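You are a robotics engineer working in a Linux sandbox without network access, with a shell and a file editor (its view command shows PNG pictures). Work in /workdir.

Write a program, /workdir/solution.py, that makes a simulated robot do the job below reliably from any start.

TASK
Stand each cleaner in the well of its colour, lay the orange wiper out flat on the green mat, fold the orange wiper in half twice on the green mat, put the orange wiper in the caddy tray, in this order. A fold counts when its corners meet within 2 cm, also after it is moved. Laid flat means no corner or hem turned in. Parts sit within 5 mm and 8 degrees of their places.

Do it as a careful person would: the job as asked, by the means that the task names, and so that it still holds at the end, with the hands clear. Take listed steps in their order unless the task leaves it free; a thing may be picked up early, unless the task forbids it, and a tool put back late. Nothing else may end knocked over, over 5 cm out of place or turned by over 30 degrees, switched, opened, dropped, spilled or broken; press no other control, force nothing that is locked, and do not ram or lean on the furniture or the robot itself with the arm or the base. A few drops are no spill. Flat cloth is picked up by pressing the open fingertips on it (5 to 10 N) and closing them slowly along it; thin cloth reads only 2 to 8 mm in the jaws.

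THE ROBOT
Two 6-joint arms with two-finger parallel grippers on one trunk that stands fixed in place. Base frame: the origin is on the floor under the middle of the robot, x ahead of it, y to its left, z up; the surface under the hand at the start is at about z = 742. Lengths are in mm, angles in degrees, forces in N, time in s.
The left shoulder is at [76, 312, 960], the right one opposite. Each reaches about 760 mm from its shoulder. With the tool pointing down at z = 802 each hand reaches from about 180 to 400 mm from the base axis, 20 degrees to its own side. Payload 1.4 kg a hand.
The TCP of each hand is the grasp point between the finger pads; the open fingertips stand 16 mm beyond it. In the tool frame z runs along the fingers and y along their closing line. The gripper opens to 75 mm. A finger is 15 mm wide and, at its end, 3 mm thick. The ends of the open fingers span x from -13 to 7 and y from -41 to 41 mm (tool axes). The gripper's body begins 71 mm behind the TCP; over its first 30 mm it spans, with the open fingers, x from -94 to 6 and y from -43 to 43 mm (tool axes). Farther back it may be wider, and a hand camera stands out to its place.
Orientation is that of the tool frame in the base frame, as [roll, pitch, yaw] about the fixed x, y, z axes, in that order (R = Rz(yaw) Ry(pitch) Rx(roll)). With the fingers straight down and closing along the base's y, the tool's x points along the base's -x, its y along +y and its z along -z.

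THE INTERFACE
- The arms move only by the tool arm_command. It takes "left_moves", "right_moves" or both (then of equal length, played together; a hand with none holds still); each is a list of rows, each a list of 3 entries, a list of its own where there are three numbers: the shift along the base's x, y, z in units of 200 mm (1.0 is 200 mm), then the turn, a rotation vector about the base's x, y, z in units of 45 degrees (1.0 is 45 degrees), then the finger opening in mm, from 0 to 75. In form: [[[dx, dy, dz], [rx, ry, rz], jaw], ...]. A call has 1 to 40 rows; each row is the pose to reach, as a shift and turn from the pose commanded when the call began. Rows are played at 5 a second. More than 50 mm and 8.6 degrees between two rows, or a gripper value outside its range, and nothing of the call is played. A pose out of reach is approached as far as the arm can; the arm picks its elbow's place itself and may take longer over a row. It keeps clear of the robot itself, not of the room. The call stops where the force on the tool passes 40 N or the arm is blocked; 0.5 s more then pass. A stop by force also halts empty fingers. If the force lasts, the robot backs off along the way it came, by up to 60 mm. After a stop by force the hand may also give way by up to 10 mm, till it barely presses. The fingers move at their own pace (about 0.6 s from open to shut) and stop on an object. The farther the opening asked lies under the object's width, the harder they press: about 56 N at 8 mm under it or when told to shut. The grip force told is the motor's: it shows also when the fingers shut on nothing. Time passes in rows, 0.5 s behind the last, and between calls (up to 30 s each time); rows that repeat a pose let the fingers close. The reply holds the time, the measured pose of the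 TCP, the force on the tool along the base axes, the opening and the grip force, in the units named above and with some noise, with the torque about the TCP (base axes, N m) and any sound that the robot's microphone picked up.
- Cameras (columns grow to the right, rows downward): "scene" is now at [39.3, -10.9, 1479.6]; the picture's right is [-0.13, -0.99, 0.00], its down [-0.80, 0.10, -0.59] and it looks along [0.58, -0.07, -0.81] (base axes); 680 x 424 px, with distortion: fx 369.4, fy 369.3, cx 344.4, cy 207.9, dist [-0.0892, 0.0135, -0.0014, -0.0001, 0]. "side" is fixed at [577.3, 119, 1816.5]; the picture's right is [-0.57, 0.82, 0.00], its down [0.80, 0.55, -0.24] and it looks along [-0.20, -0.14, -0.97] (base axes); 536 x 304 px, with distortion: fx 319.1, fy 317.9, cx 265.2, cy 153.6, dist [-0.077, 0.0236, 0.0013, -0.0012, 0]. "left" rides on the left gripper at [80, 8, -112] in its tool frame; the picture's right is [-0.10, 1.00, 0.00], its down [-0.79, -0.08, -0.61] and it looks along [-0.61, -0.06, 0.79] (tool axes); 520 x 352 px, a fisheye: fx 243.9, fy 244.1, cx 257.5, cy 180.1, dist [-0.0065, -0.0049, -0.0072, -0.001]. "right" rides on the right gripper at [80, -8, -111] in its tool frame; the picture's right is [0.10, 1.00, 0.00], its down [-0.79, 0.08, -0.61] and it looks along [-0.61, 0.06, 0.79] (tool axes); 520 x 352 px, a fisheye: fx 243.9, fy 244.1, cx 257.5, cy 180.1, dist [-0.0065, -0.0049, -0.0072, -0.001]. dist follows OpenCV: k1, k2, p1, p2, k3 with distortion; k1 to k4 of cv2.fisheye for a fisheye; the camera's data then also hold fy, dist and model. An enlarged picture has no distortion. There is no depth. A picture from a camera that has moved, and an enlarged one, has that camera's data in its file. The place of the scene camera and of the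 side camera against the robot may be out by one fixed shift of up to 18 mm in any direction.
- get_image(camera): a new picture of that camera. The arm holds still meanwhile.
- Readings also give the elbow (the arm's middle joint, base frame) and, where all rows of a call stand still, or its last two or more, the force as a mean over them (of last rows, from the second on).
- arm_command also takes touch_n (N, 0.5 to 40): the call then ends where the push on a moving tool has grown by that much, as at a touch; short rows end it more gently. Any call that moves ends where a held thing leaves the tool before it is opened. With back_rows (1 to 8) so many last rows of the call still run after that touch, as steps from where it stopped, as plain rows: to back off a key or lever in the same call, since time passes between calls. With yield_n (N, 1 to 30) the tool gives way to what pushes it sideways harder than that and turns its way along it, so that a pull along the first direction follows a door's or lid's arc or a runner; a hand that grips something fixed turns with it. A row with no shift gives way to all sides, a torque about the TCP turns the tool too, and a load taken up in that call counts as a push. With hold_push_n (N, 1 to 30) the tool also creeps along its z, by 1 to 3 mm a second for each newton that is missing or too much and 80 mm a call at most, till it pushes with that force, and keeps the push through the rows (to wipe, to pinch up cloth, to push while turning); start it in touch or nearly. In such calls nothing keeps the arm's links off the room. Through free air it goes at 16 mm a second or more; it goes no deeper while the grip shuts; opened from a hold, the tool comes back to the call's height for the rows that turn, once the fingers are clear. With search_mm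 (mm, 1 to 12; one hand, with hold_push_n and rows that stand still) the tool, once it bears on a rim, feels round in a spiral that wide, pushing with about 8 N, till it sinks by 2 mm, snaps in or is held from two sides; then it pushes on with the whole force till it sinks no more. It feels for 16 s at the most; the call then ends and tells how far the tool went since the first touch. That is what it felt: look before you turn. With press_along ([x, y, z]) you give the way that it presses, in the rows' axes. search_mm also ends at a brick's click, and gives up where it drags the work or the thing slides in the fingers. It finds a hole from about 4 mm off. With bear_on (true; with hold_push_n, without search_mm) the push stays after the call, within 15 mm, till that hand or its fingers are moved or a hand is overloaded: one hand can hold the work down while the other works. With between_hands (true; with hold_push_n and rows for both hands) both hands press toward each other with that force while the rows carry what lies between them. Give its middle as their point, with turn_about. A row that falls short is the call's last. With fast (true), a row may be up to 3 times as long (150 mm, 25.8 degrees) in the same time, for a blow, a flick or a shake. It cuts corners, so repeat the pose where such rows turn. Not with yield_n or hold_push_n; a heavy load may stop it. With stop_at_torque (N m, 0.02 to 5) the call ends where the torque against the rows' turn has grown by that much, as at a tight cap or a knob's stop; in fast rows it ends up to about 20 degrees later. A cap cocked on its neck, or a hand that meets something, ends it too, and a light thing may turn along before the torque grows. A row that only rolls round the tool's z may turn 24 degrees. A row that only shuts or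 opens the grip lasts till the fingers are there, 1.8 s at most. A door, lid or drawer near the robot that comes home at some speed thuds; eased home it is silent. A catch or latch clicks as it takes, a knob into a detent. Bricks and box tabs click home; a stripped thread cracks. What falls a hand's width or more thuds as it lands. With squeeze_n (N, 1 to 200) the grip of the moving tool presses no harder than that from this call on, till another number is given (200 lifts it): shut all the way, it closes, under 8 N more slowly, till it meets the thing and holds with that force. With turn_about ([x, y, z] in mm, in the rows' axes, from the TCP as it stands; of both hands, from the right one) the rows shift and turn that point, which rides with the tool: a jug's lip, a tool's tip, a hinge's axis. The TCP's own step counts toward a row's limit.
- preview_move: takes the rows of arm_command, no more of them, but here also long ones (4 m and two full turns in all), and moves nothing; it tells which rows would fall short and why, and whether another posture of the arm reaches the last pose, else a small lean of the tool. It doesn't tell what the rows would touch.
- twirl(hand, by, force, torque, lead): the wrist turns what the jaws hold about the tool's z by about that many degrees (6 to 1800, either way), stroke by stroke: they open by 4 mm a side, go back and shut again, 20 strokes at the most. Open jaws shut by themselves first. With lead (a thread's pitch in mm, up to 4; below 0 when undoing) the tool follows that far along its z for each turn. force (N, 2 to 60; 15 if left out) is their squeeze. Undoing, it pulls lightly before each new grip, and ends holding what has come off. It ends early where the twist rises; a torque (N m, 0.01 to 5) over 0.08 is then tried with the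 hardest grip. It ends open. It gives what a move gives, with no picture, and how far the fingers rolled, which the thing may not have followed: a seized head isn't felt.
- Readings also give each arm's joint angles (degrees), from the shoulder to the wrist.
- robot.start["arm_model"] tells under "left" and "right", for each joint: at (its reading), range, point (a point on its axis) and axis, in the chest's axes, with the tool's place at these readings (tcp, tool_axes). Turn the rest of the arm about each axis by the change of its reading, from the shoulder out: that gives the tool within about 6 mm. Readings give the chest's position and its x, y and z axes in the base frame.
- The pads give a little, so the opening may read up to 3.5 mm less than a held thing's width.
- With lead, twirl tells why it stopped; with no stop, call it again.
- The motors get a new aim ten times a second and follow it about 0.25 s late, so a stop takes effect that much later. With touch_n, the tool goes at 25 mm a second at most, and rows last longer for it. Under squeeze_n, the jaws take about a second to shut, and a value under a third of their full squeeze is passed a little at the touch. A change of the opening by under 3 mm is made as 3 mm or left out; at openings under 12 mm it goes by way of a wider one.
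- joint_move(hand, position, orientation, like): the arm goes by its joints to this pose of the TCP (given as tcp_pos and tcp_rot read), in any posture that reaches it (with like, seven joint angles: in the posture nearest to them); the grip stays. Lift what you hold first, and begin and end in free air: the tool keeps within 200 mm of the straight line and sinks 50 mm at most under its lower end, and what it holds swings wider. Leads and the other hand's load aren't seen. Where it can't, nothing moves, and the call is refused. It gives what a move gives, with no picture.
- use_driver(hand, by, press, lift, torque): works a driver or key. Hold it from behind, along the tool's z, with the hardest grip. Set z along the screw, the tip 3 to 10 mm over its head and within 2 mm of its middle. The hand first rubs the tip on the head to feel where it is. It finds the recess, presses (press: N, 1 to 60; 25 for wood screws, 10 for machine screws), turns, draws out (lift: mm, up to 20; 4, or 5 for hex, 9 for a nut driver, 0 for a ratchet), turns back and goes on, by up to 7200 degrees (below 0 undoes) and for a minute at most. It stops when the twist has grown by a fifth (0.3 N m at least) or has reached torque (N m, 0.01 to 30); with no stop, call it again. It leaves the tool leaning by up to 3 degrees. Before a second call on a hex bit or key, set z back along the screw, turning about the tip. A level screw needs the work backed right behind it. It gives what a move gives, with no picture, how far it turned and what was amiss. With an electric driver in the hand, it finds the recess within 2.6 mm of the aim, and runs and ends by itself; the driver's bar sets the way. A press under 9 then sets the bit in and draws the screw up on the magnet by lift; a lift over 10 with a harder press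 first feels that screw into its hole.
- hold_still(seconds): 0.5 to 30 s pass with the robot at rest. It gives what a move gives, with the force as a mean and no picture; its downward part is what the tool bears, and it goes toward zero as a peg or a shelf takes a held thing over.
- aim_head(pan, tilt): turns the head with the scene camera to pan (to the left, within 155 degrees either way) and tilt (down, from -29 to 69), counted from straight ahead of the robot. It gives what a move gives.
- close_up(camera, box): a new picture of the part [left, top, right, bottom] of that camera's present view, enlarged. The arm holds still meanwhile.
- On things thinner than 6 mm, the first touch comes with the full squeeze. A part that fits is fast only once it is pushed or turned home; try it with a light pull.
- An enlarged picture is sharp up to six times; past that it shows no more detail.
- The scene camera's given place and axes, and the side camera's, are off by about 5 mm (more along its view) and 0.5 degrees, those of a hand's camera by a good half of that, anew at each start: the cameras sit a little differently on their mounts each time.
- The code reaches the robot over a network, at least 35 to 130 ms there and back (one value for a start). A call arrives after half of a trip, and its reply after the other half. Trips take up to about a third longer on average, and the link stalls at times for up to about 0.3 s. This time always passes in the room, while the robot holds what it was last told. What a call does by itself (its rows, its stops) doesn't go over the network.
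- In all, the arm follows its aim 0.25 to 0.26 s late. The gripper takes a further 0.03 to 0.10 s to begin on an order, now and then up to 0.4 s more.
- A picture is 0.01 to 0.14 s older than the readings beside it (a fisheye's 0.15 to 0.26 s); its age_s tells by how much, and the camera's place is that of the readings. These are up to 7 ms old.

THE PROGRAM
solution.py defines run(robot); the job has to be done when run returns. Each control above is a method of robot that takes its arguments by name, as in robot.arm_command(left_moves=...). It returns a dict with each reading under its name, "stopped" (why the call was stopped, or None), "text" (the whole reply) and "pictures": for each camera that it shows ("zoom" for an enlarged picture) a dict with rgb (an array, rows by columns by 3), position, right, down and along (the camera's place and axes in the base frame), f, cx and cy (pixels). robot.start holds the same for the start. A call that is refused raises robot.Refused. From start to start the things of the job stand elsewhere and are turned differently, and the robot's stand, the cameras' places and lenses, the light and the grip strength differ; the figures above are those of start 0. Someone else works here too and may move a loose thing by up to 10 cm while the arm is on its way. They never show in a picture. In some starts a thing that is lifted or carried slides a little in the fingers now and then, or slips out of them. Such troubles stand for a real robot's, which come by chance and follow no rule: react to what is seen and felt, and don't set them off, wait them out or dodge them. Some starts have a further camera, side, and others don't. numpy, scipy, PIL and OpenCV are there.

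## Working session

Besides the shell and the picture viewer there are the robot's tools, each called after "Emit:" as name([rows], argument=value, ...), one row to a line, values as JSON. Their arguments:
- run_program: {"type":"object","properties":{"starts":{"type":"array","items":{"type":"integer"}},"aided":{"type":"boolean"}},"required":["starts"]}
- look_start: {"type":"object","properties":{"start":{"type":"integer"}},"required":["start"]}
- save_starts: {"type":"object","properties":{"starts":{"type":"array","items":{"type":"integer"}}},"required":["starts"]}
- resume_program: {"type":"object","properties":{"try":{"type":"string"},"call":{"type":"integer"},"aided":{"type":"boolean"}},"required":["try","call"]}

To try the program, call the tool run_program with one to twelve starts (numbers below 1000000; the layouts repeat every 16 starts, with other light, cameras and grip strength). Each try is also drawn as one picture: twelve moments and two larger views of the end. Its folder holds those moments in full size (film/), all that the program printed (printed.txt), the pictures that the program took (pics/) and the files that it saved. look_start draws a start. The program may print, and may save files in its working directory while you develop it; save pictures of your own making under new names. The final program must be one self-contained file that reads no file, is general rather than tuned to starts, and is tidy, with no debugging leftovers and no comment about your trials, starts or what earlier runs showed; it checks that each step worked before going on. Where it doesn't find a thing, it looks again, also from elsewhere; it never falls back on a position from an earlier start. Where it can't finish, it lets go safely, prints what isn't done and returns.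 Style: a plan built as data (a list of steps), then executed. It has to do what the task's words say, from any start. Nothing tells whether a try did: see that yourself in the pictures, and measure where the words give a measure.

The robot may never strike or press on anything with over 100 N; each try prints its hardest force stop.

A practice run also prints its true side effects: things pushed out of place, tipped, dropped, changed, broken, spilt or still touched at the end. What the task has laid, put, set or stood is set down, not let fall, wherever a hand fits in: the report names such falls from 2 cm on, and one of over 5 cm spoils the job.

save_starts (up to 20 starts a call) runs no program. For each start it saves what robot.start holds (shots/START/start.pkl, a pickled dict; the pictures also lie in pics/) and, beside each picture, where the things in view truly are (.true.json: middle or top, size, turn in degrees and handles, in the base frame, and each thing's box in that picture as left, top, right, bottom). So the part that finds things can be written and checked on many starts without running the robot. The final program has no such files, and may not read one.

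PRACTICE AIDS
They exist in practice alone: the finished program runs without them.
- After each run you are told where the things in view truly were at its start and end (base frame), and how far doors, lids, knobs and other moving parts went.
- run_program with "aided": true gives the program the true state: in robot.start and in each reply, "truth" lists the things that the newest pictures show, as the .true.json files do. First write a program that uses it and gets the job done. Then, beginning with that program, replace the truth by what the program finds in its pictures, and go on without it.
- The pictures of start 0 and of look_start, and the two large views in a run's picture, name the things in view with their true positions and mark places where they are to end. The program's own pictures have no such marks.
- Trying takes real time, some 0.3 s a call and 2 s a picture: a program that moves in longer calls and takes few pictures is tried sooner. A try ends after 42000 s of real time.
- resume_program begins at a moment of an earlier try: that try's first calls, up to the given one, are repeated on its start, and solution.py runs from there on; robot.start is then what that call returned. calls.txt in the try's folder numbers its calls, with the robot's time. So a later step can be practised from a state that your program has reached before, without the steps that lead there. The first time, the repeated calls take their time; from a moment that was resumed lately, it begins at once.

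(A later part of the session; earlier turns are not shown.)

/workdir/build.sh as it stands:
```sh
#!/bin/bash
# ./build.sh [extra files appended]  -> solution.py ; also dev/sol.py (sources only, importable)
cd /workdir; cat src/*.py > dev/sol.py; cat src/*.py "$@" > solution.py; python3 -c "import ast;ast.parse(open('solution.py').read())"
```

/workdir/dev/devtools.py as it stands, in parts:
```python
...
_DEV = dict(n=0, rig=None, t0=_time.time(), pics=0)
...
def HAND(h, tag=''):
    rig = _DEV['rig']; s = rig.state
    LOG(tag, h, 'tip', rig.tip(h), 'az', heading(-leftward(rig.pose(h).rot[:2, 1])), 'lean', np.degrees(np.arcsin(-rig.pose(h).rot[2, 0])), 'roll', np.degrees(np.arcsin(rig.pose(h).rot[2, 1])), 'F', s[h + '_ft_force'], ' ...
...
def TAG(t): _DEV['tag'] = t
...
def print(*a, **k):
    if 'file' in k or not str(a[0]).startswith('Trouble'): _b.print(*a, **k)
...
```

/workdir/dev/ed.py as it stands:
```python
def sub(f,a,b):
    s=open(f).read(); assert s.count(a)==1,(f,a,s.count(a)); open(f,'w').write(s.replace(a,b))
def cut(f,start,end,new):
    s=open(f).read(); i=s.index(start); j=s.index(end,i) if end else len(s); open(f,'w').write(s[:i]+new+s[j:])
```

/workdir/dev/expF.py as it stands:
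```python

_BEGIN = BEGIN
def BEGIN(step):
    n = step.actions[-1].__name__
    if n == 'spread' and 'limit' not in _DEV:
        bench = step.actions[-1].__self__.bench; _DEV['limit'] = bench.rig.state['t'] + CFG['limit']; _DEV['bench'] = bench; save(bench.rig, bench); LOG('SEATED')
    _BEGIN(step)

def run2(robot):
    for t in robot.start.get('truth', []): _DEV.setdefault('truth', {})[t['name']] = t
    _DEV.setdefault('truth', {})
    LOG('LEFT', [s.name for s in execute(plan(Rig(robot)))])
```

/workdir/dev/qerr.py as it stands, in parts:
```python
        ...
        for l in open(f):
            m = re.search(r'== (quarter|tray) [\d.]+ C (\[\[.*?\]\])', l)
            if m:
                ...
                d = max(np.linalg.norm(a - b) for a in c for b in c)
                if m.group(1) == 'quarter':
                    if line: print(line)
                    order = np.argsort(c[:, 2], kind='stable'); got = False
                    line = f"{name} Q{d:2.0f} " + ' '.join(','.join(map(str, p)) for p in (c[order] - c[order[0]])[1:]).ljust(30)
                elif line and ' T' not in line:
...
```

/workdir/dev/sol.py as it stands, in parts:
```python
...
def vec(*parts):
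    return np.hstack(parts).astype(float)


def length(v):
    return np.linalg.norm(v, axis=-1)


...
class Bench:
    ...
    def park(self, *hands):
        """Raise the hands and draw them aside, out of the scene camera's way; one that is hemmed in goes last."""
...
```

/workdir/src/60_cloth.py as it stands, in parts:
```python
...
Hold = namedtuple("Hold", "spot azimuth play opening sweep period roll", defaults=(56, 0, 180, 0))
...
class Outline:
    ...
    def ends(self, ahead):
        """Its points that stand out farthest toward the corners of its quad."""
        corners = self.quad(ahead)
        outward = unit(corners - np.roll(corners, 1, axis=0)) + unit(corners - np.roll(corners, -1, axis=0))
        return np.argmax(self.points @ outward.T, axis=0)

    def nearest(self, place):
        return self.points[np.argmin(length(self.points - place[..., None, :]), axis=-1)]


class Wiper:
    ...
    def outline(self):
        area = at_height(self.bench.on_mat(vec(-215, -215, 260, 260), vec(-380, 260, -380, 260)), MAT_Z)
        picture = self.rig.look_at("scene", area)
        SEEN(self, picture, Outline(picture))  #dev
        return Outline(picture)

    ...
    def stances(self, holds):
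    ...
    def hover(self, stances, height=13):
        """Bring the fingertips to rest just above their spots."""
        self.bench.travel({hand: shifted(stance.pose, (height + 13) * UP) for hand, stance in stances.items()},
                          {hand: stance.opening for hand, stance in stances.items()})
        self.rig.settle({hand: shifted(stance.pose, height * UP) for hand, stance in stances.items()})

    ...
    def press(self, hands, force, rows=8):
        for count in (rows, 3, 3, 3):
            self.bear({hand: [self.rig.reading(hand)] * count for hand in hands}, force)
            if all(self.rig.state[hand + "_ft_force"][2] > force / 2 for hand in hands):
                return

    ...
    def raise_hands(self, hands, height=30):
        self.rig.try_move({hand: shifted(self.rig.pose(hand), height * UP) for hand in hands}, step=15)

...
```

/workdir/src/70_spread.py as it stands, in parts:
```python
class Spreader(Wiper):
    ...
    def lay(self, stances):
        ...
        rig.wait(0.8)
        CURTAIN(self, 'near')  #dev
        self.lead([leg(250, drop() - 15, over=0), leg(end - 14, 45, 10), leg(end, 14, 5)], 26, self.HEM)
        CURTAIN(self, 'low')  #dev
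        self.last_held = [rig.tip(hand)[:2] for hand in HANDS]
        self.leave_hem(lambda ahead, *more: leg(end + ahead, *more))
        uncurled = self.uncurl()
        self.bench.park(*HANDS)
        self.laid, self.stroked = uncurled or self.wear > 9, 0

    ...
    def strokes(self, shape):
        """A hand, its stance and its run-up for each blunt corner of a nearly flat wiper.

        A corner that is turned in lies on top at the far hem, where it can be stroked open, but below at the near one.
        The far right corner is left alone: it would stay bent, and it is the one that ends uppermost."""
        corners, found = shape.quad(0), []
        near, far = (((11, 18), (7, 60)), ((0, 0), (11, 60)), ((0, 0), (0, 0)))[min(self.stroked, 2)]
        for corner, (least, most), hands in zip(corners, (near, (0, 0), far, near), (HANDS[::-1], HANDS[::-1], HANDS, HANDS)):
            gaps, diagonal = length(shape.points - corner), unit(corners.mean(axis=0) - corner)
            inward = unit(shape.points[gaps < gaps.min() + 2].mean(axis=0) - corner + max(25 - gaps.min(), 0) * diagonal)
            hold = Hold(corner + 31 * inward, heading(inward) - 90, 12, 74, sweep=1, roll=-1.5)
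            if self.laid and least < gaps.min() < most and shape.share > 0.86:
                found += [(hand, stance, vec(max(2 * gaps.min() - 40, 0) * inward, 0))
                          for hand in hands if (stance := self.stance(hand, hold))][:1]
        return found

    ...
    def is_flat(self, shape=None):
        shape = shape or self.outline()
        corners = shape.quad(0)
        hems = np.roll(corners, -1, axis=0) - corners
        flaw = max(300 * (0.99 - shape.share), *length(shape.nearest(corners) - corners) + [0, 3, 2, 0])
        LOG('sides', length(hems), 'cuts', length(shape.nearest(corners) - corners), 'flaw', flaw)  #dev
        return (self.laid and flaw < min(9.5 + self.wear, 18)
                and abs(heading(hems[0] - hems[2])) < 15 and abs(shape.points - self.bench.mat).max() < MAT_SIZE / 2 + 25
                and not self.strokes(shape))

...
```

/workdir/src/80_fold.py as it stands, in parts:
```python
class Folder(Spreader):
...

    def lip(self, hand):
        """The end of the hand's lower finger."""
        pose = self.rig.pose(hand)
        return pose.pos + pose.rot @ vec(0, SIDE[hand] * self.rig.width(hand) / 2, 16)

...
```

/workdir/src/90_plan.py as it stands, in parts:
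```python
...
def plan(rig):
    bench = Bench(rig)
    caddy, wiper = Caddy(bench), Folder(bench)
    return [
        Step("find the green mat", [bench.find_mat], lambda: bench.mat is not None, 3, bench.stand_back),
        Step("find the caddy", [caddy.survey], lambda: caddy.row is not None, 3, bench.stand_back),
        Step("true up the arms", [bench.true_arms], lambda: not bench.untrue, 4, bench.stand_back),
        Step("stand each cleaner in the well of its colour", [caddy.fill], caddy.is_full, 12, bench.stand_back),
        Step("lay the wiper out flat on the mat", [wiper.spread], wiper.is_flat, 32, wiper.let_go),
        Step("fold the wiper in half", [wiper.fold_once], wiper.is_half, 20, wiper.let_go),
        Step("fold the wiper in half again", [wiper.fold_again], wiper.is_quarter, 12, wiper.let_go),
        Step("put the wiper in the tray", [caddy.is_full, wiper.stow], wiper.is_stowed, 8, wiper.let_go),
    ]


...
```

View /workdir/v/m.png

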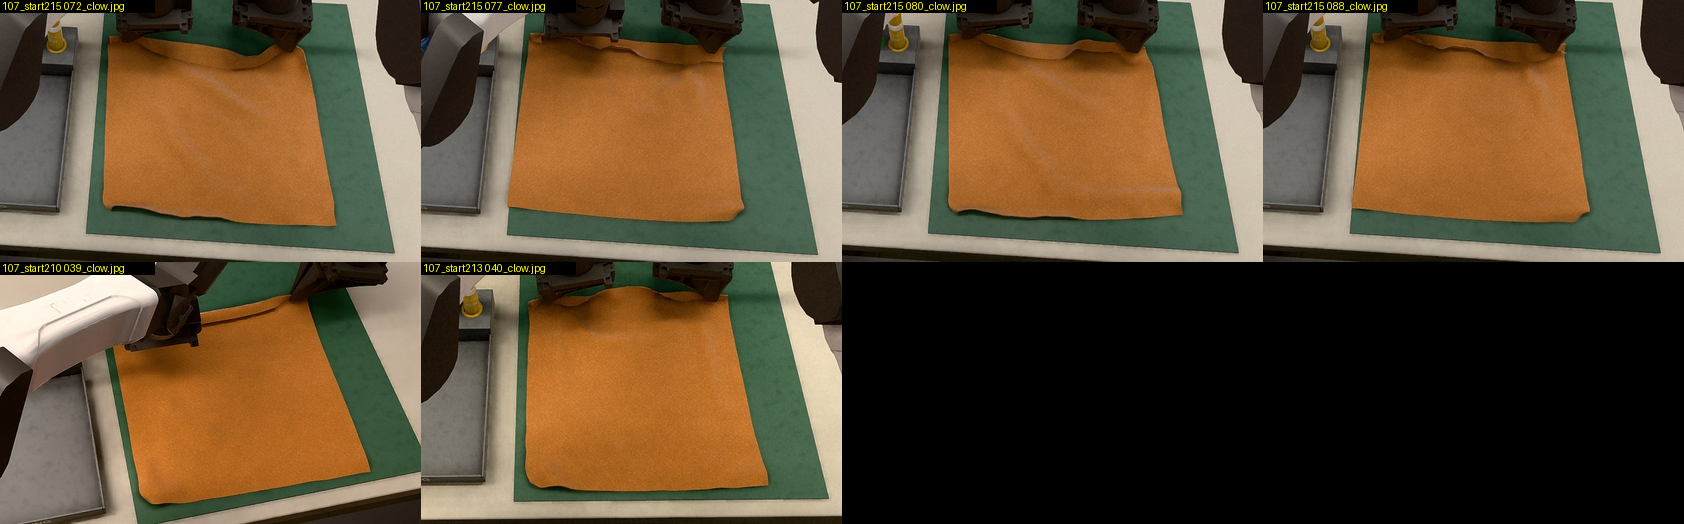

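```bash
cd /workdir && cp -r src old/src_115 && cat > dev/e1.py <<'EOF'
from ed import *
f='src/70_spread.py'
sub(f,'''        flaw = max(300 * (0.99 - shape.share), *length(shape.nearest(corners) - corners) + [0, 3, 2, 0])
''','''        cuts = length(shape.nearest(corners) - corners)
''')
sub(f,"'cuts', length(shape.nearest(corners) - corners), 'flaw', flaw)","'cuts', cuts, 'wear', self.wear, self.laid)")
sub(f,'''        return (self.laid and flaw < min(9.5 + self.wear, 18)
''','''        leeway = min(self.wear / 16, 1) ** 0.7
        return (self.laid and shape.share > 0.958 - 0.025 * leeway
                and all(cuts < vec(8.5, 6.5, 7.5, 9.5) + leeway * vec(3.5, 7, 3, 8))
''')
sub(f,'uncurled or self.wear > 9','uncurled or self.wear > 6')
sub(f,'(((11, 18), (7, 60)), ((0, 0), (11, 60)), ((0, 0), (0, 0)))','(((10, 18), (7, 60)), ((0, 0), (9, 60)), ((0, 0), (0, 0)))')
f='src/80_fold.py'
sub(f,'''    def lip(self, hand):
''','''    def press_corners(self):
        """Press the four corners down on each other, so that a curled one stays closer to the rest."""
        shape = self.outline()
        tip = shape[shape.ends(0)[3]]
        for shift in ((5, -7), (-3, 1)):
            self.hover(self.stances({"left": Hold(tip + shift, 0, 60, 10)}), 32)
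            self.press(["left"], 5, 14)
            HAND('left', f'pressed {tip + shift}')  #dev
            self.raise_hands(["left"], 40)
        self.bench.park("left")

    def lip(self, hand):
''')
sub('src/90_plan.py','[wiper.fold_again], wiper.is_quarter','[wiper.fold_again, wiper.press_corners], wiper.is_quarter')
EOF
PYTHONPATH=dev python dev/e1.py && ./build.sh dev/devtools.py dev/setup.py dev/expF.py; grep -n "#dev" src/80_fold.py src/60_cloth.py | cut -c1-150; cat /tmp/dry/k.py | head -70
```

```text
src/80_fold.py:19:        LOG('overhang', hand, spans[[4, -5]], spans[[4, -5]].sum()); SHOT(picture, 'over', extra=dict(place=self.rig.tip(hand), inwa
src/80_fold.py:36:        LOG('AIMS', self.aims)  #dev
src/80_fold.py:58:        JAWS(self, 'hang')  #dev
src/80_fold.py:62:        JAWS(self, 'laid')  #dev
src/80_fold.py:86:        TAG('swung')  #dev
src/80_fold.py:91:        LOG('short', short, 'long', long); HAND('right')  #dev
src/80_fold.py:94:        VIEW(self, 'laid'); HAND('right')  #dev
src/80_fold.py:105:            HAND('left', f'pressed {tip + shift}')  #dev
src/80_fold.py:124:        LOG('half?', sides, cuts)  #dev
src/80_fold.py:132:        LOG('quarter?', sides, cuts, self.open_corner is not None and corners[3] - self.open_corner)  #dev
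src/80_fold.py:140:        SHOT(picture, 'tray', extra=dict(mat=self.bench.mat, border=points, tray=self.bench.tray)); DIST('== tray 0.0', self.bench)
src/80_fold.py:163:        PEEK(self, 'taken', 'right')  #dev
src/80_fold.py:174:            if height == 48: VIEW(self, 'tow', pivot + [0, 70 + 3 * height]); JAWS(self, 'tow'); HAND('right')  #dev
src/60_cloth.py:110:        SEEN(self, picture, Outline(picture))  #dev
src/60_cloth.py:185:        for hand in stances: HAND(hand, f'down {tip_of(stances[hand].pose)}')  #dev
src/60_cloth.py:194:        for hand in stances: HAND(hand, 'shut')  #dev
src/60_cloth.py:196:        LOG('NIP', [rig.width(hand) for hand in stances])  #dev
import sys,time; sys.path[:0]=['/workdir','/workdir/dev']
import solution as S, numpy as np, os
from fake import Fake
from solution import *
if os.path.exists('dev.log'): os.remove('dev.log')
for n in 'MARK SHOT DIST HAND PEEK ARCH FLAPS JAWS CURTAIN VIEW ZOOM'.split(): setattr(S,n,lambda *a,**k:0)
if os.environ.get('V'): S.JAWS=lambda w,tag:print('      ',tag,*[f"{h[0]} {w.rig.tip(h).round()} az {azimuth_of(w.rig.pose(h)):.0f} dir {np.degrees(np.arcsin(w.rig.pose(h).rot[:2,2])).round()}" for h in HANDS]); S.PEEK=lambda w,tag,h:S.JAWS(w,tag); S.CURTAIN=S.JAWS
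S.Arm.lower=lambda *a:0; S.Folder.covers=lambda *a:False; S.Folder.tunnel=lambda w,h,c,i,f:c+[55,0]; S.Folder.overhang=lambda *a:0
_st=S.Wiper.stances
def st2(self,h):
    r=_st(self,h)
    if os.environ.get("V"): print("       stance",*[f"{k[0]} az {azimuth_of(s.pose)-h[k].azimuth:.0f} lean {np.degrees(np.arcsin(-s.pose.rot[2,0])):.0f}" for k,s in r.items()])
    return r
S.Wiper.stances=st2
S.REGRIP=22; S.stagger=lambda *a:20; S._DEV['top']=0; S._DEV['truth']={'green mat':{'top':[0,0,0]}}
for st,mat in ((8,(360,-95)),(2,(410,-245)),(1,(360,-245)),(11,(360,-45)),(3,(360,-195)),(5,(410,-145))):
    r=Fake(st); rig=Rig(r); bench=Bench(rig); bench.mat=vec(mat); S._DEV['rig']=rig; furnish(bench)
    P={h:rig.pose(h) for h in HANDS}; J={h:75 for h in HANDS}; worst=[99,99,99,99,0]; where=['']*5
    def check(h,p,R,j):
        P[h]=rig.arms[h].true(Pose(p,R)); J[h]=j; room=rig.arms[h].room(P[h]); c=rig.arms[h].clearance(P[h],gripper_points(j),bench.obstacles())
        g=KDTree(placed(P[OTHER[h]],gripper_points(J[OTHER[h]]))).query(placed(P[h],gripper_points(j)))[0].min()
        l=rig.arms[h].clearance(P[h],gripper_points(j),rig.arms[OTHER[h]].limbs(P[OTHER[h]]))
        for k,v in enumerate([room,c,g,l,-np.degrees(np.arccos(-P[h].rot[2,2]))]):
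            if v<worst[k]: worst[k]=v; where[k]=f'{h[0]}{tip_of(P[h]).astype(int)}' if v<(3,12,3,3,-50)[k] else ''
    r.check=check
    def arm_command(_f=r.arm_command,**k):
        if 'left_moves' in k and 'right_moves' in k:
            r.check=None; p0={h:rig.reading(h) for h in HANDS}; out=_f(**k); r.check=check
            for rows in zip(k['left_moves'],k['right_moves']):
                for h,(d,t,j) in zip(HANDS,rows): P[h]=rig.arms[h].true(Pose(p0[h].pos+200*vec(d),turn(45*vec(t))@p0[h].rot)); J[h]=j
                for h,(d,t,j) in zip(HANDS,rows): check(h,p0[h].pos+200*vec(d),turn(45*vec(t))@p0[h].rot,j)
            return out
        return _f(**k)
    r.arm_command=arm_command
    def poly(pts):
        pts=np.array(pts,float); p=Picture(dict(rgb=np.zeros((900,900,3),np.uint8),position=[*pts.mean(0),1745],right=[0,-1,0],down=[-1,0,0],along=[0,0,-1],f=2000,cx=450,cy=450)); cv2.fillPoly(p.rgb,[np.int32(p.pixels(at_height(pts,745)))],(230,130,50)); return Outline(p)
    def rect(c,yaw,a,b): return poly([c+i*a*toward(yaw)+j*b*toward(yaw+90) for i,j in ((-1,-1),(1,-1),(1,1),(-1,1))])
    sp=Spreader(bench); w=Folder(bench); y=mat[1]
    blunt=poly(sp.target()+np.array([(-146,-120),(-120,-146),(120,-146),(146,-120),(146,120),(120,146),(-120,146),(-146,120)])); slim=rect(sp.target(),0,146,110); flat=rect(sp.target(),0,146,146); half=rect(vec(351,np.clip(-190,y-15,y+12)),0,73,146); quarter=rect(half.middle+[0,73],0,73,73)
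    bench.park(*HANDS); print(mat)
    for name,shape,f in (('drag',quarter,lambda:sp.drag(quarter)),('lay',flat,lambda:(setattr(sp,'last_held',[flat.middle+[-140,140],flat.middle+[-140,-140]]),sp.lay(sp.pair(flat)))),('lay2',flat,lambda:(setattr(sp,'last_held',[flat.middle+[140,140],flat.middle+[140,-140]]),sp.lay(sp.pair(flat)))),('lay3',slim,lambda:sp.lay(sp.pair(slim))),('fold1',flat,w.fold_once),('fold2',half,w.fold_again),('stroke',blunt,lambda:[(print('    ',h,tip_of(s.pose).round(),round(azimuth_of(s.pose)),round(lean_of(s.pose))),sp.stroke(h,s,u)) for h,s,u in (setattr(sp,'stroked',0) or sp.strokes(blunt))]),('stow',quarter,w.stow)):
        if len(sys.argv)>1 and name not in sys.argv: continue
        S.Wiper.outline=lambda self:shape; worst[:]=[99,99,99,99,0]; t=time.time(); t0=r.s['t']
        try: f()
        except Trouble as e: print(e); bench.park(*HANDS)
        print('  ',name,round(r.s['t']-t0),f's cpu {time.time()-t:.0f} room/clear/gap/limb/tilt',np.round(worst).astype(int),*where)
```

```bash
cd /workdir && cat > dev/e1.py <<'EOF'
from ed import *
f='src/70_spread.py'
sub(f,'''        leeway = min(self.wear / 16, 1) ** 0.7
        return (self.laid and shape.share > 0.958 - 0.025 * leeway
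                and all(cuts < vec(8.5, 6.5, 7.5, 9.5) + leeway * vec(3.5, 7, 3, 8))
''','''        return (self.laid and shape.share > max(0.958 - 0.003 * self.wear, 0.935)
                and all(cuts < np.minimum(vec(9, 7, 7.5, 9.5) + self.wear * vec(0.25, 0.6, 0.25, 1), 16))
''')
f='src/80_fold.py'
sub(f,'''        shape = self.outline()
        tip = shape[''','''        TAG('unpressed')  #dev
        shape = self.outline()
        tip = shape[''')
sub('/tmp/dry/k.py',"('stow',quarter,w.stow))","('press',quarter,w.press_corners),('stow',quarter,w.stow))")
sub('dev/qerr.py',"(quarter|tray)","(unpressed|quarter|tray)")
sub('dev/qerr.py','''                if m.group(1) == 'quarter':
                    if line: print(line)
''','''                if m.group(1) == 'quarter' and line and ' U' in line and ' Q' not in line:
                    line += f" Q{d:2.0f} " + ' '.join(','.join(map(str, p)) for p in (c[order] - c[order[0]])[1:]).ljust(26)
                elif m.group(1) != 'tray':
                    if line: print(line)
''')
sub('dev/qerr.py','''f"{name} Q{d:2.0f} " + ' '.join(','.join(map(str, p)) for p in (c[order] - c[order[0]])[1:]).ljust(30)''','''f"{name} {m.group(1)[0].upper()}{d:2.0f} " + ' '.join(','.join(map(str, p)) for p in (c[order] - c[order[0]])[1:]).ljust(26)''')
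EOF
PYTHONPATH=dev python dev/e1.py && ./build.sh dev/devtools.py dev/setup.py dev/expF.py; cd /tmp/dry && python k.py press; sed -n 104,117p /workdir/dev/devtools.py | cut -c1-240; sed -n 99,103p /workdir/dev/devtools.py | cut -c1-200
```

```text
(360, -95)
   press 26 s cpu 1 room/clear/gap/limb/tilt [ 15  42  99  99 -10]     
(410, -245)
   press 28 s cpu 1 room/clear/gap/limb/tilt [ 12  25  99  99 -10]     
(360, -245)
   press 27 s cpu 1 room/clear/gap/limb/tilt [ 12  29  99  99 -10]     
(360, -45)
   press 26 s cpu 1 room/clear/gap/limb/tilt [ 15  39  99  99 -10]     
(360, -195)
   press 27 s cpu 1 room/clear/gap/limb/tilt [ 15  35  99  99 -10]     
(410, -145)
   press 27 s cpu 1 room/clear/gap/limb/tilt [ 15  42  99  99 -10]     
def BEGIN(step):
    n = step.actions[-1].__name__
    if _DEV['rig'] and _DEV['rig'].state['t'] > _DEV.get('limit', 1e9) and n == 'spread': raise Trouble('time limit')
    if n == 'fold_once': LOG('FLAT')
    _DEV['after'] = dict(fold_once='half', fold_again='quarter').get(n)
def SEEN(w, picture, shape):
    tag = _DEV.pop('tag', 'look')
    if _DEV.get('after') and (tag == 'swung' or _DEV['after'] == 'half'): TAG(_DEV.pop('after'))
    SHOT(picture, tag, marks=TC(w.bench) if TRUTH('orange wiper') else [], extra=dict(border=shape.points, mat=w.bench.mat, yaw=w.bench.mat_yaw, held=list(w.last_held)))
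    DIST(f'== {tag} {shape.share:.3f}', w.bench)
    if tag in ('half', 'quarter'):
        q = shape.quad(0)
        for k in ((0, 3) if tag == 'half' else (3,)): SHOT(w.rig.look_at('scene', at_height(q[k] + 45 * toward(np.arange(4) * 90), 745)), tag + f'_zoom{k}', extra=dict(q=q, mat=w.bench.mat))
CFG = dict(depth=22, opening=36, roll=6)
def CURTAIN(w, tag):
    if w.shares[-1] < .5: return
    t = np.array([w.rig.tip(h) for h in HANDS]); m = t.mean(0)
    SHOT(w.rig.look_at('scene', [m + [dx, dy, 0] for dx in (-60, 60) for dy in (-170, 170)] + [at_height(m + [-90 if tag == 'near' else -300, 0, 0], 742)]), 'c' + tag); DIST(tag, w.bench)
    LOG('   dirs', [np.degrees(np.arcsin(w.rig.pose(h).rot[:2, 2])).round() for h in HANDS], [round(azimuth_of(w.rig.pose(h))) for h in HANDS], t.round().tolist())
```

```bash
cd /workdir && cat > dev/e1.py <<'EOF'
from ed import *
f='dev/devtools.py'
sub(f,"fold_again='quarter')","press_corners='quarter')")
sub(f,"(tag == 'swung' or _DEV['after'] == 'half')","(tag == 'unpressed' or _DEV['after'] == 'half')")
sub(f,"    if w.shares[-1] < .5: return\n","    if w.shares[-1] < 5: return\n")
EOF
PYTHONPATH=dev python dev/e1.py && ./build.sh dev/devtools.py dev/setup.py dev/expF.py
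```

```text
(no output)
```

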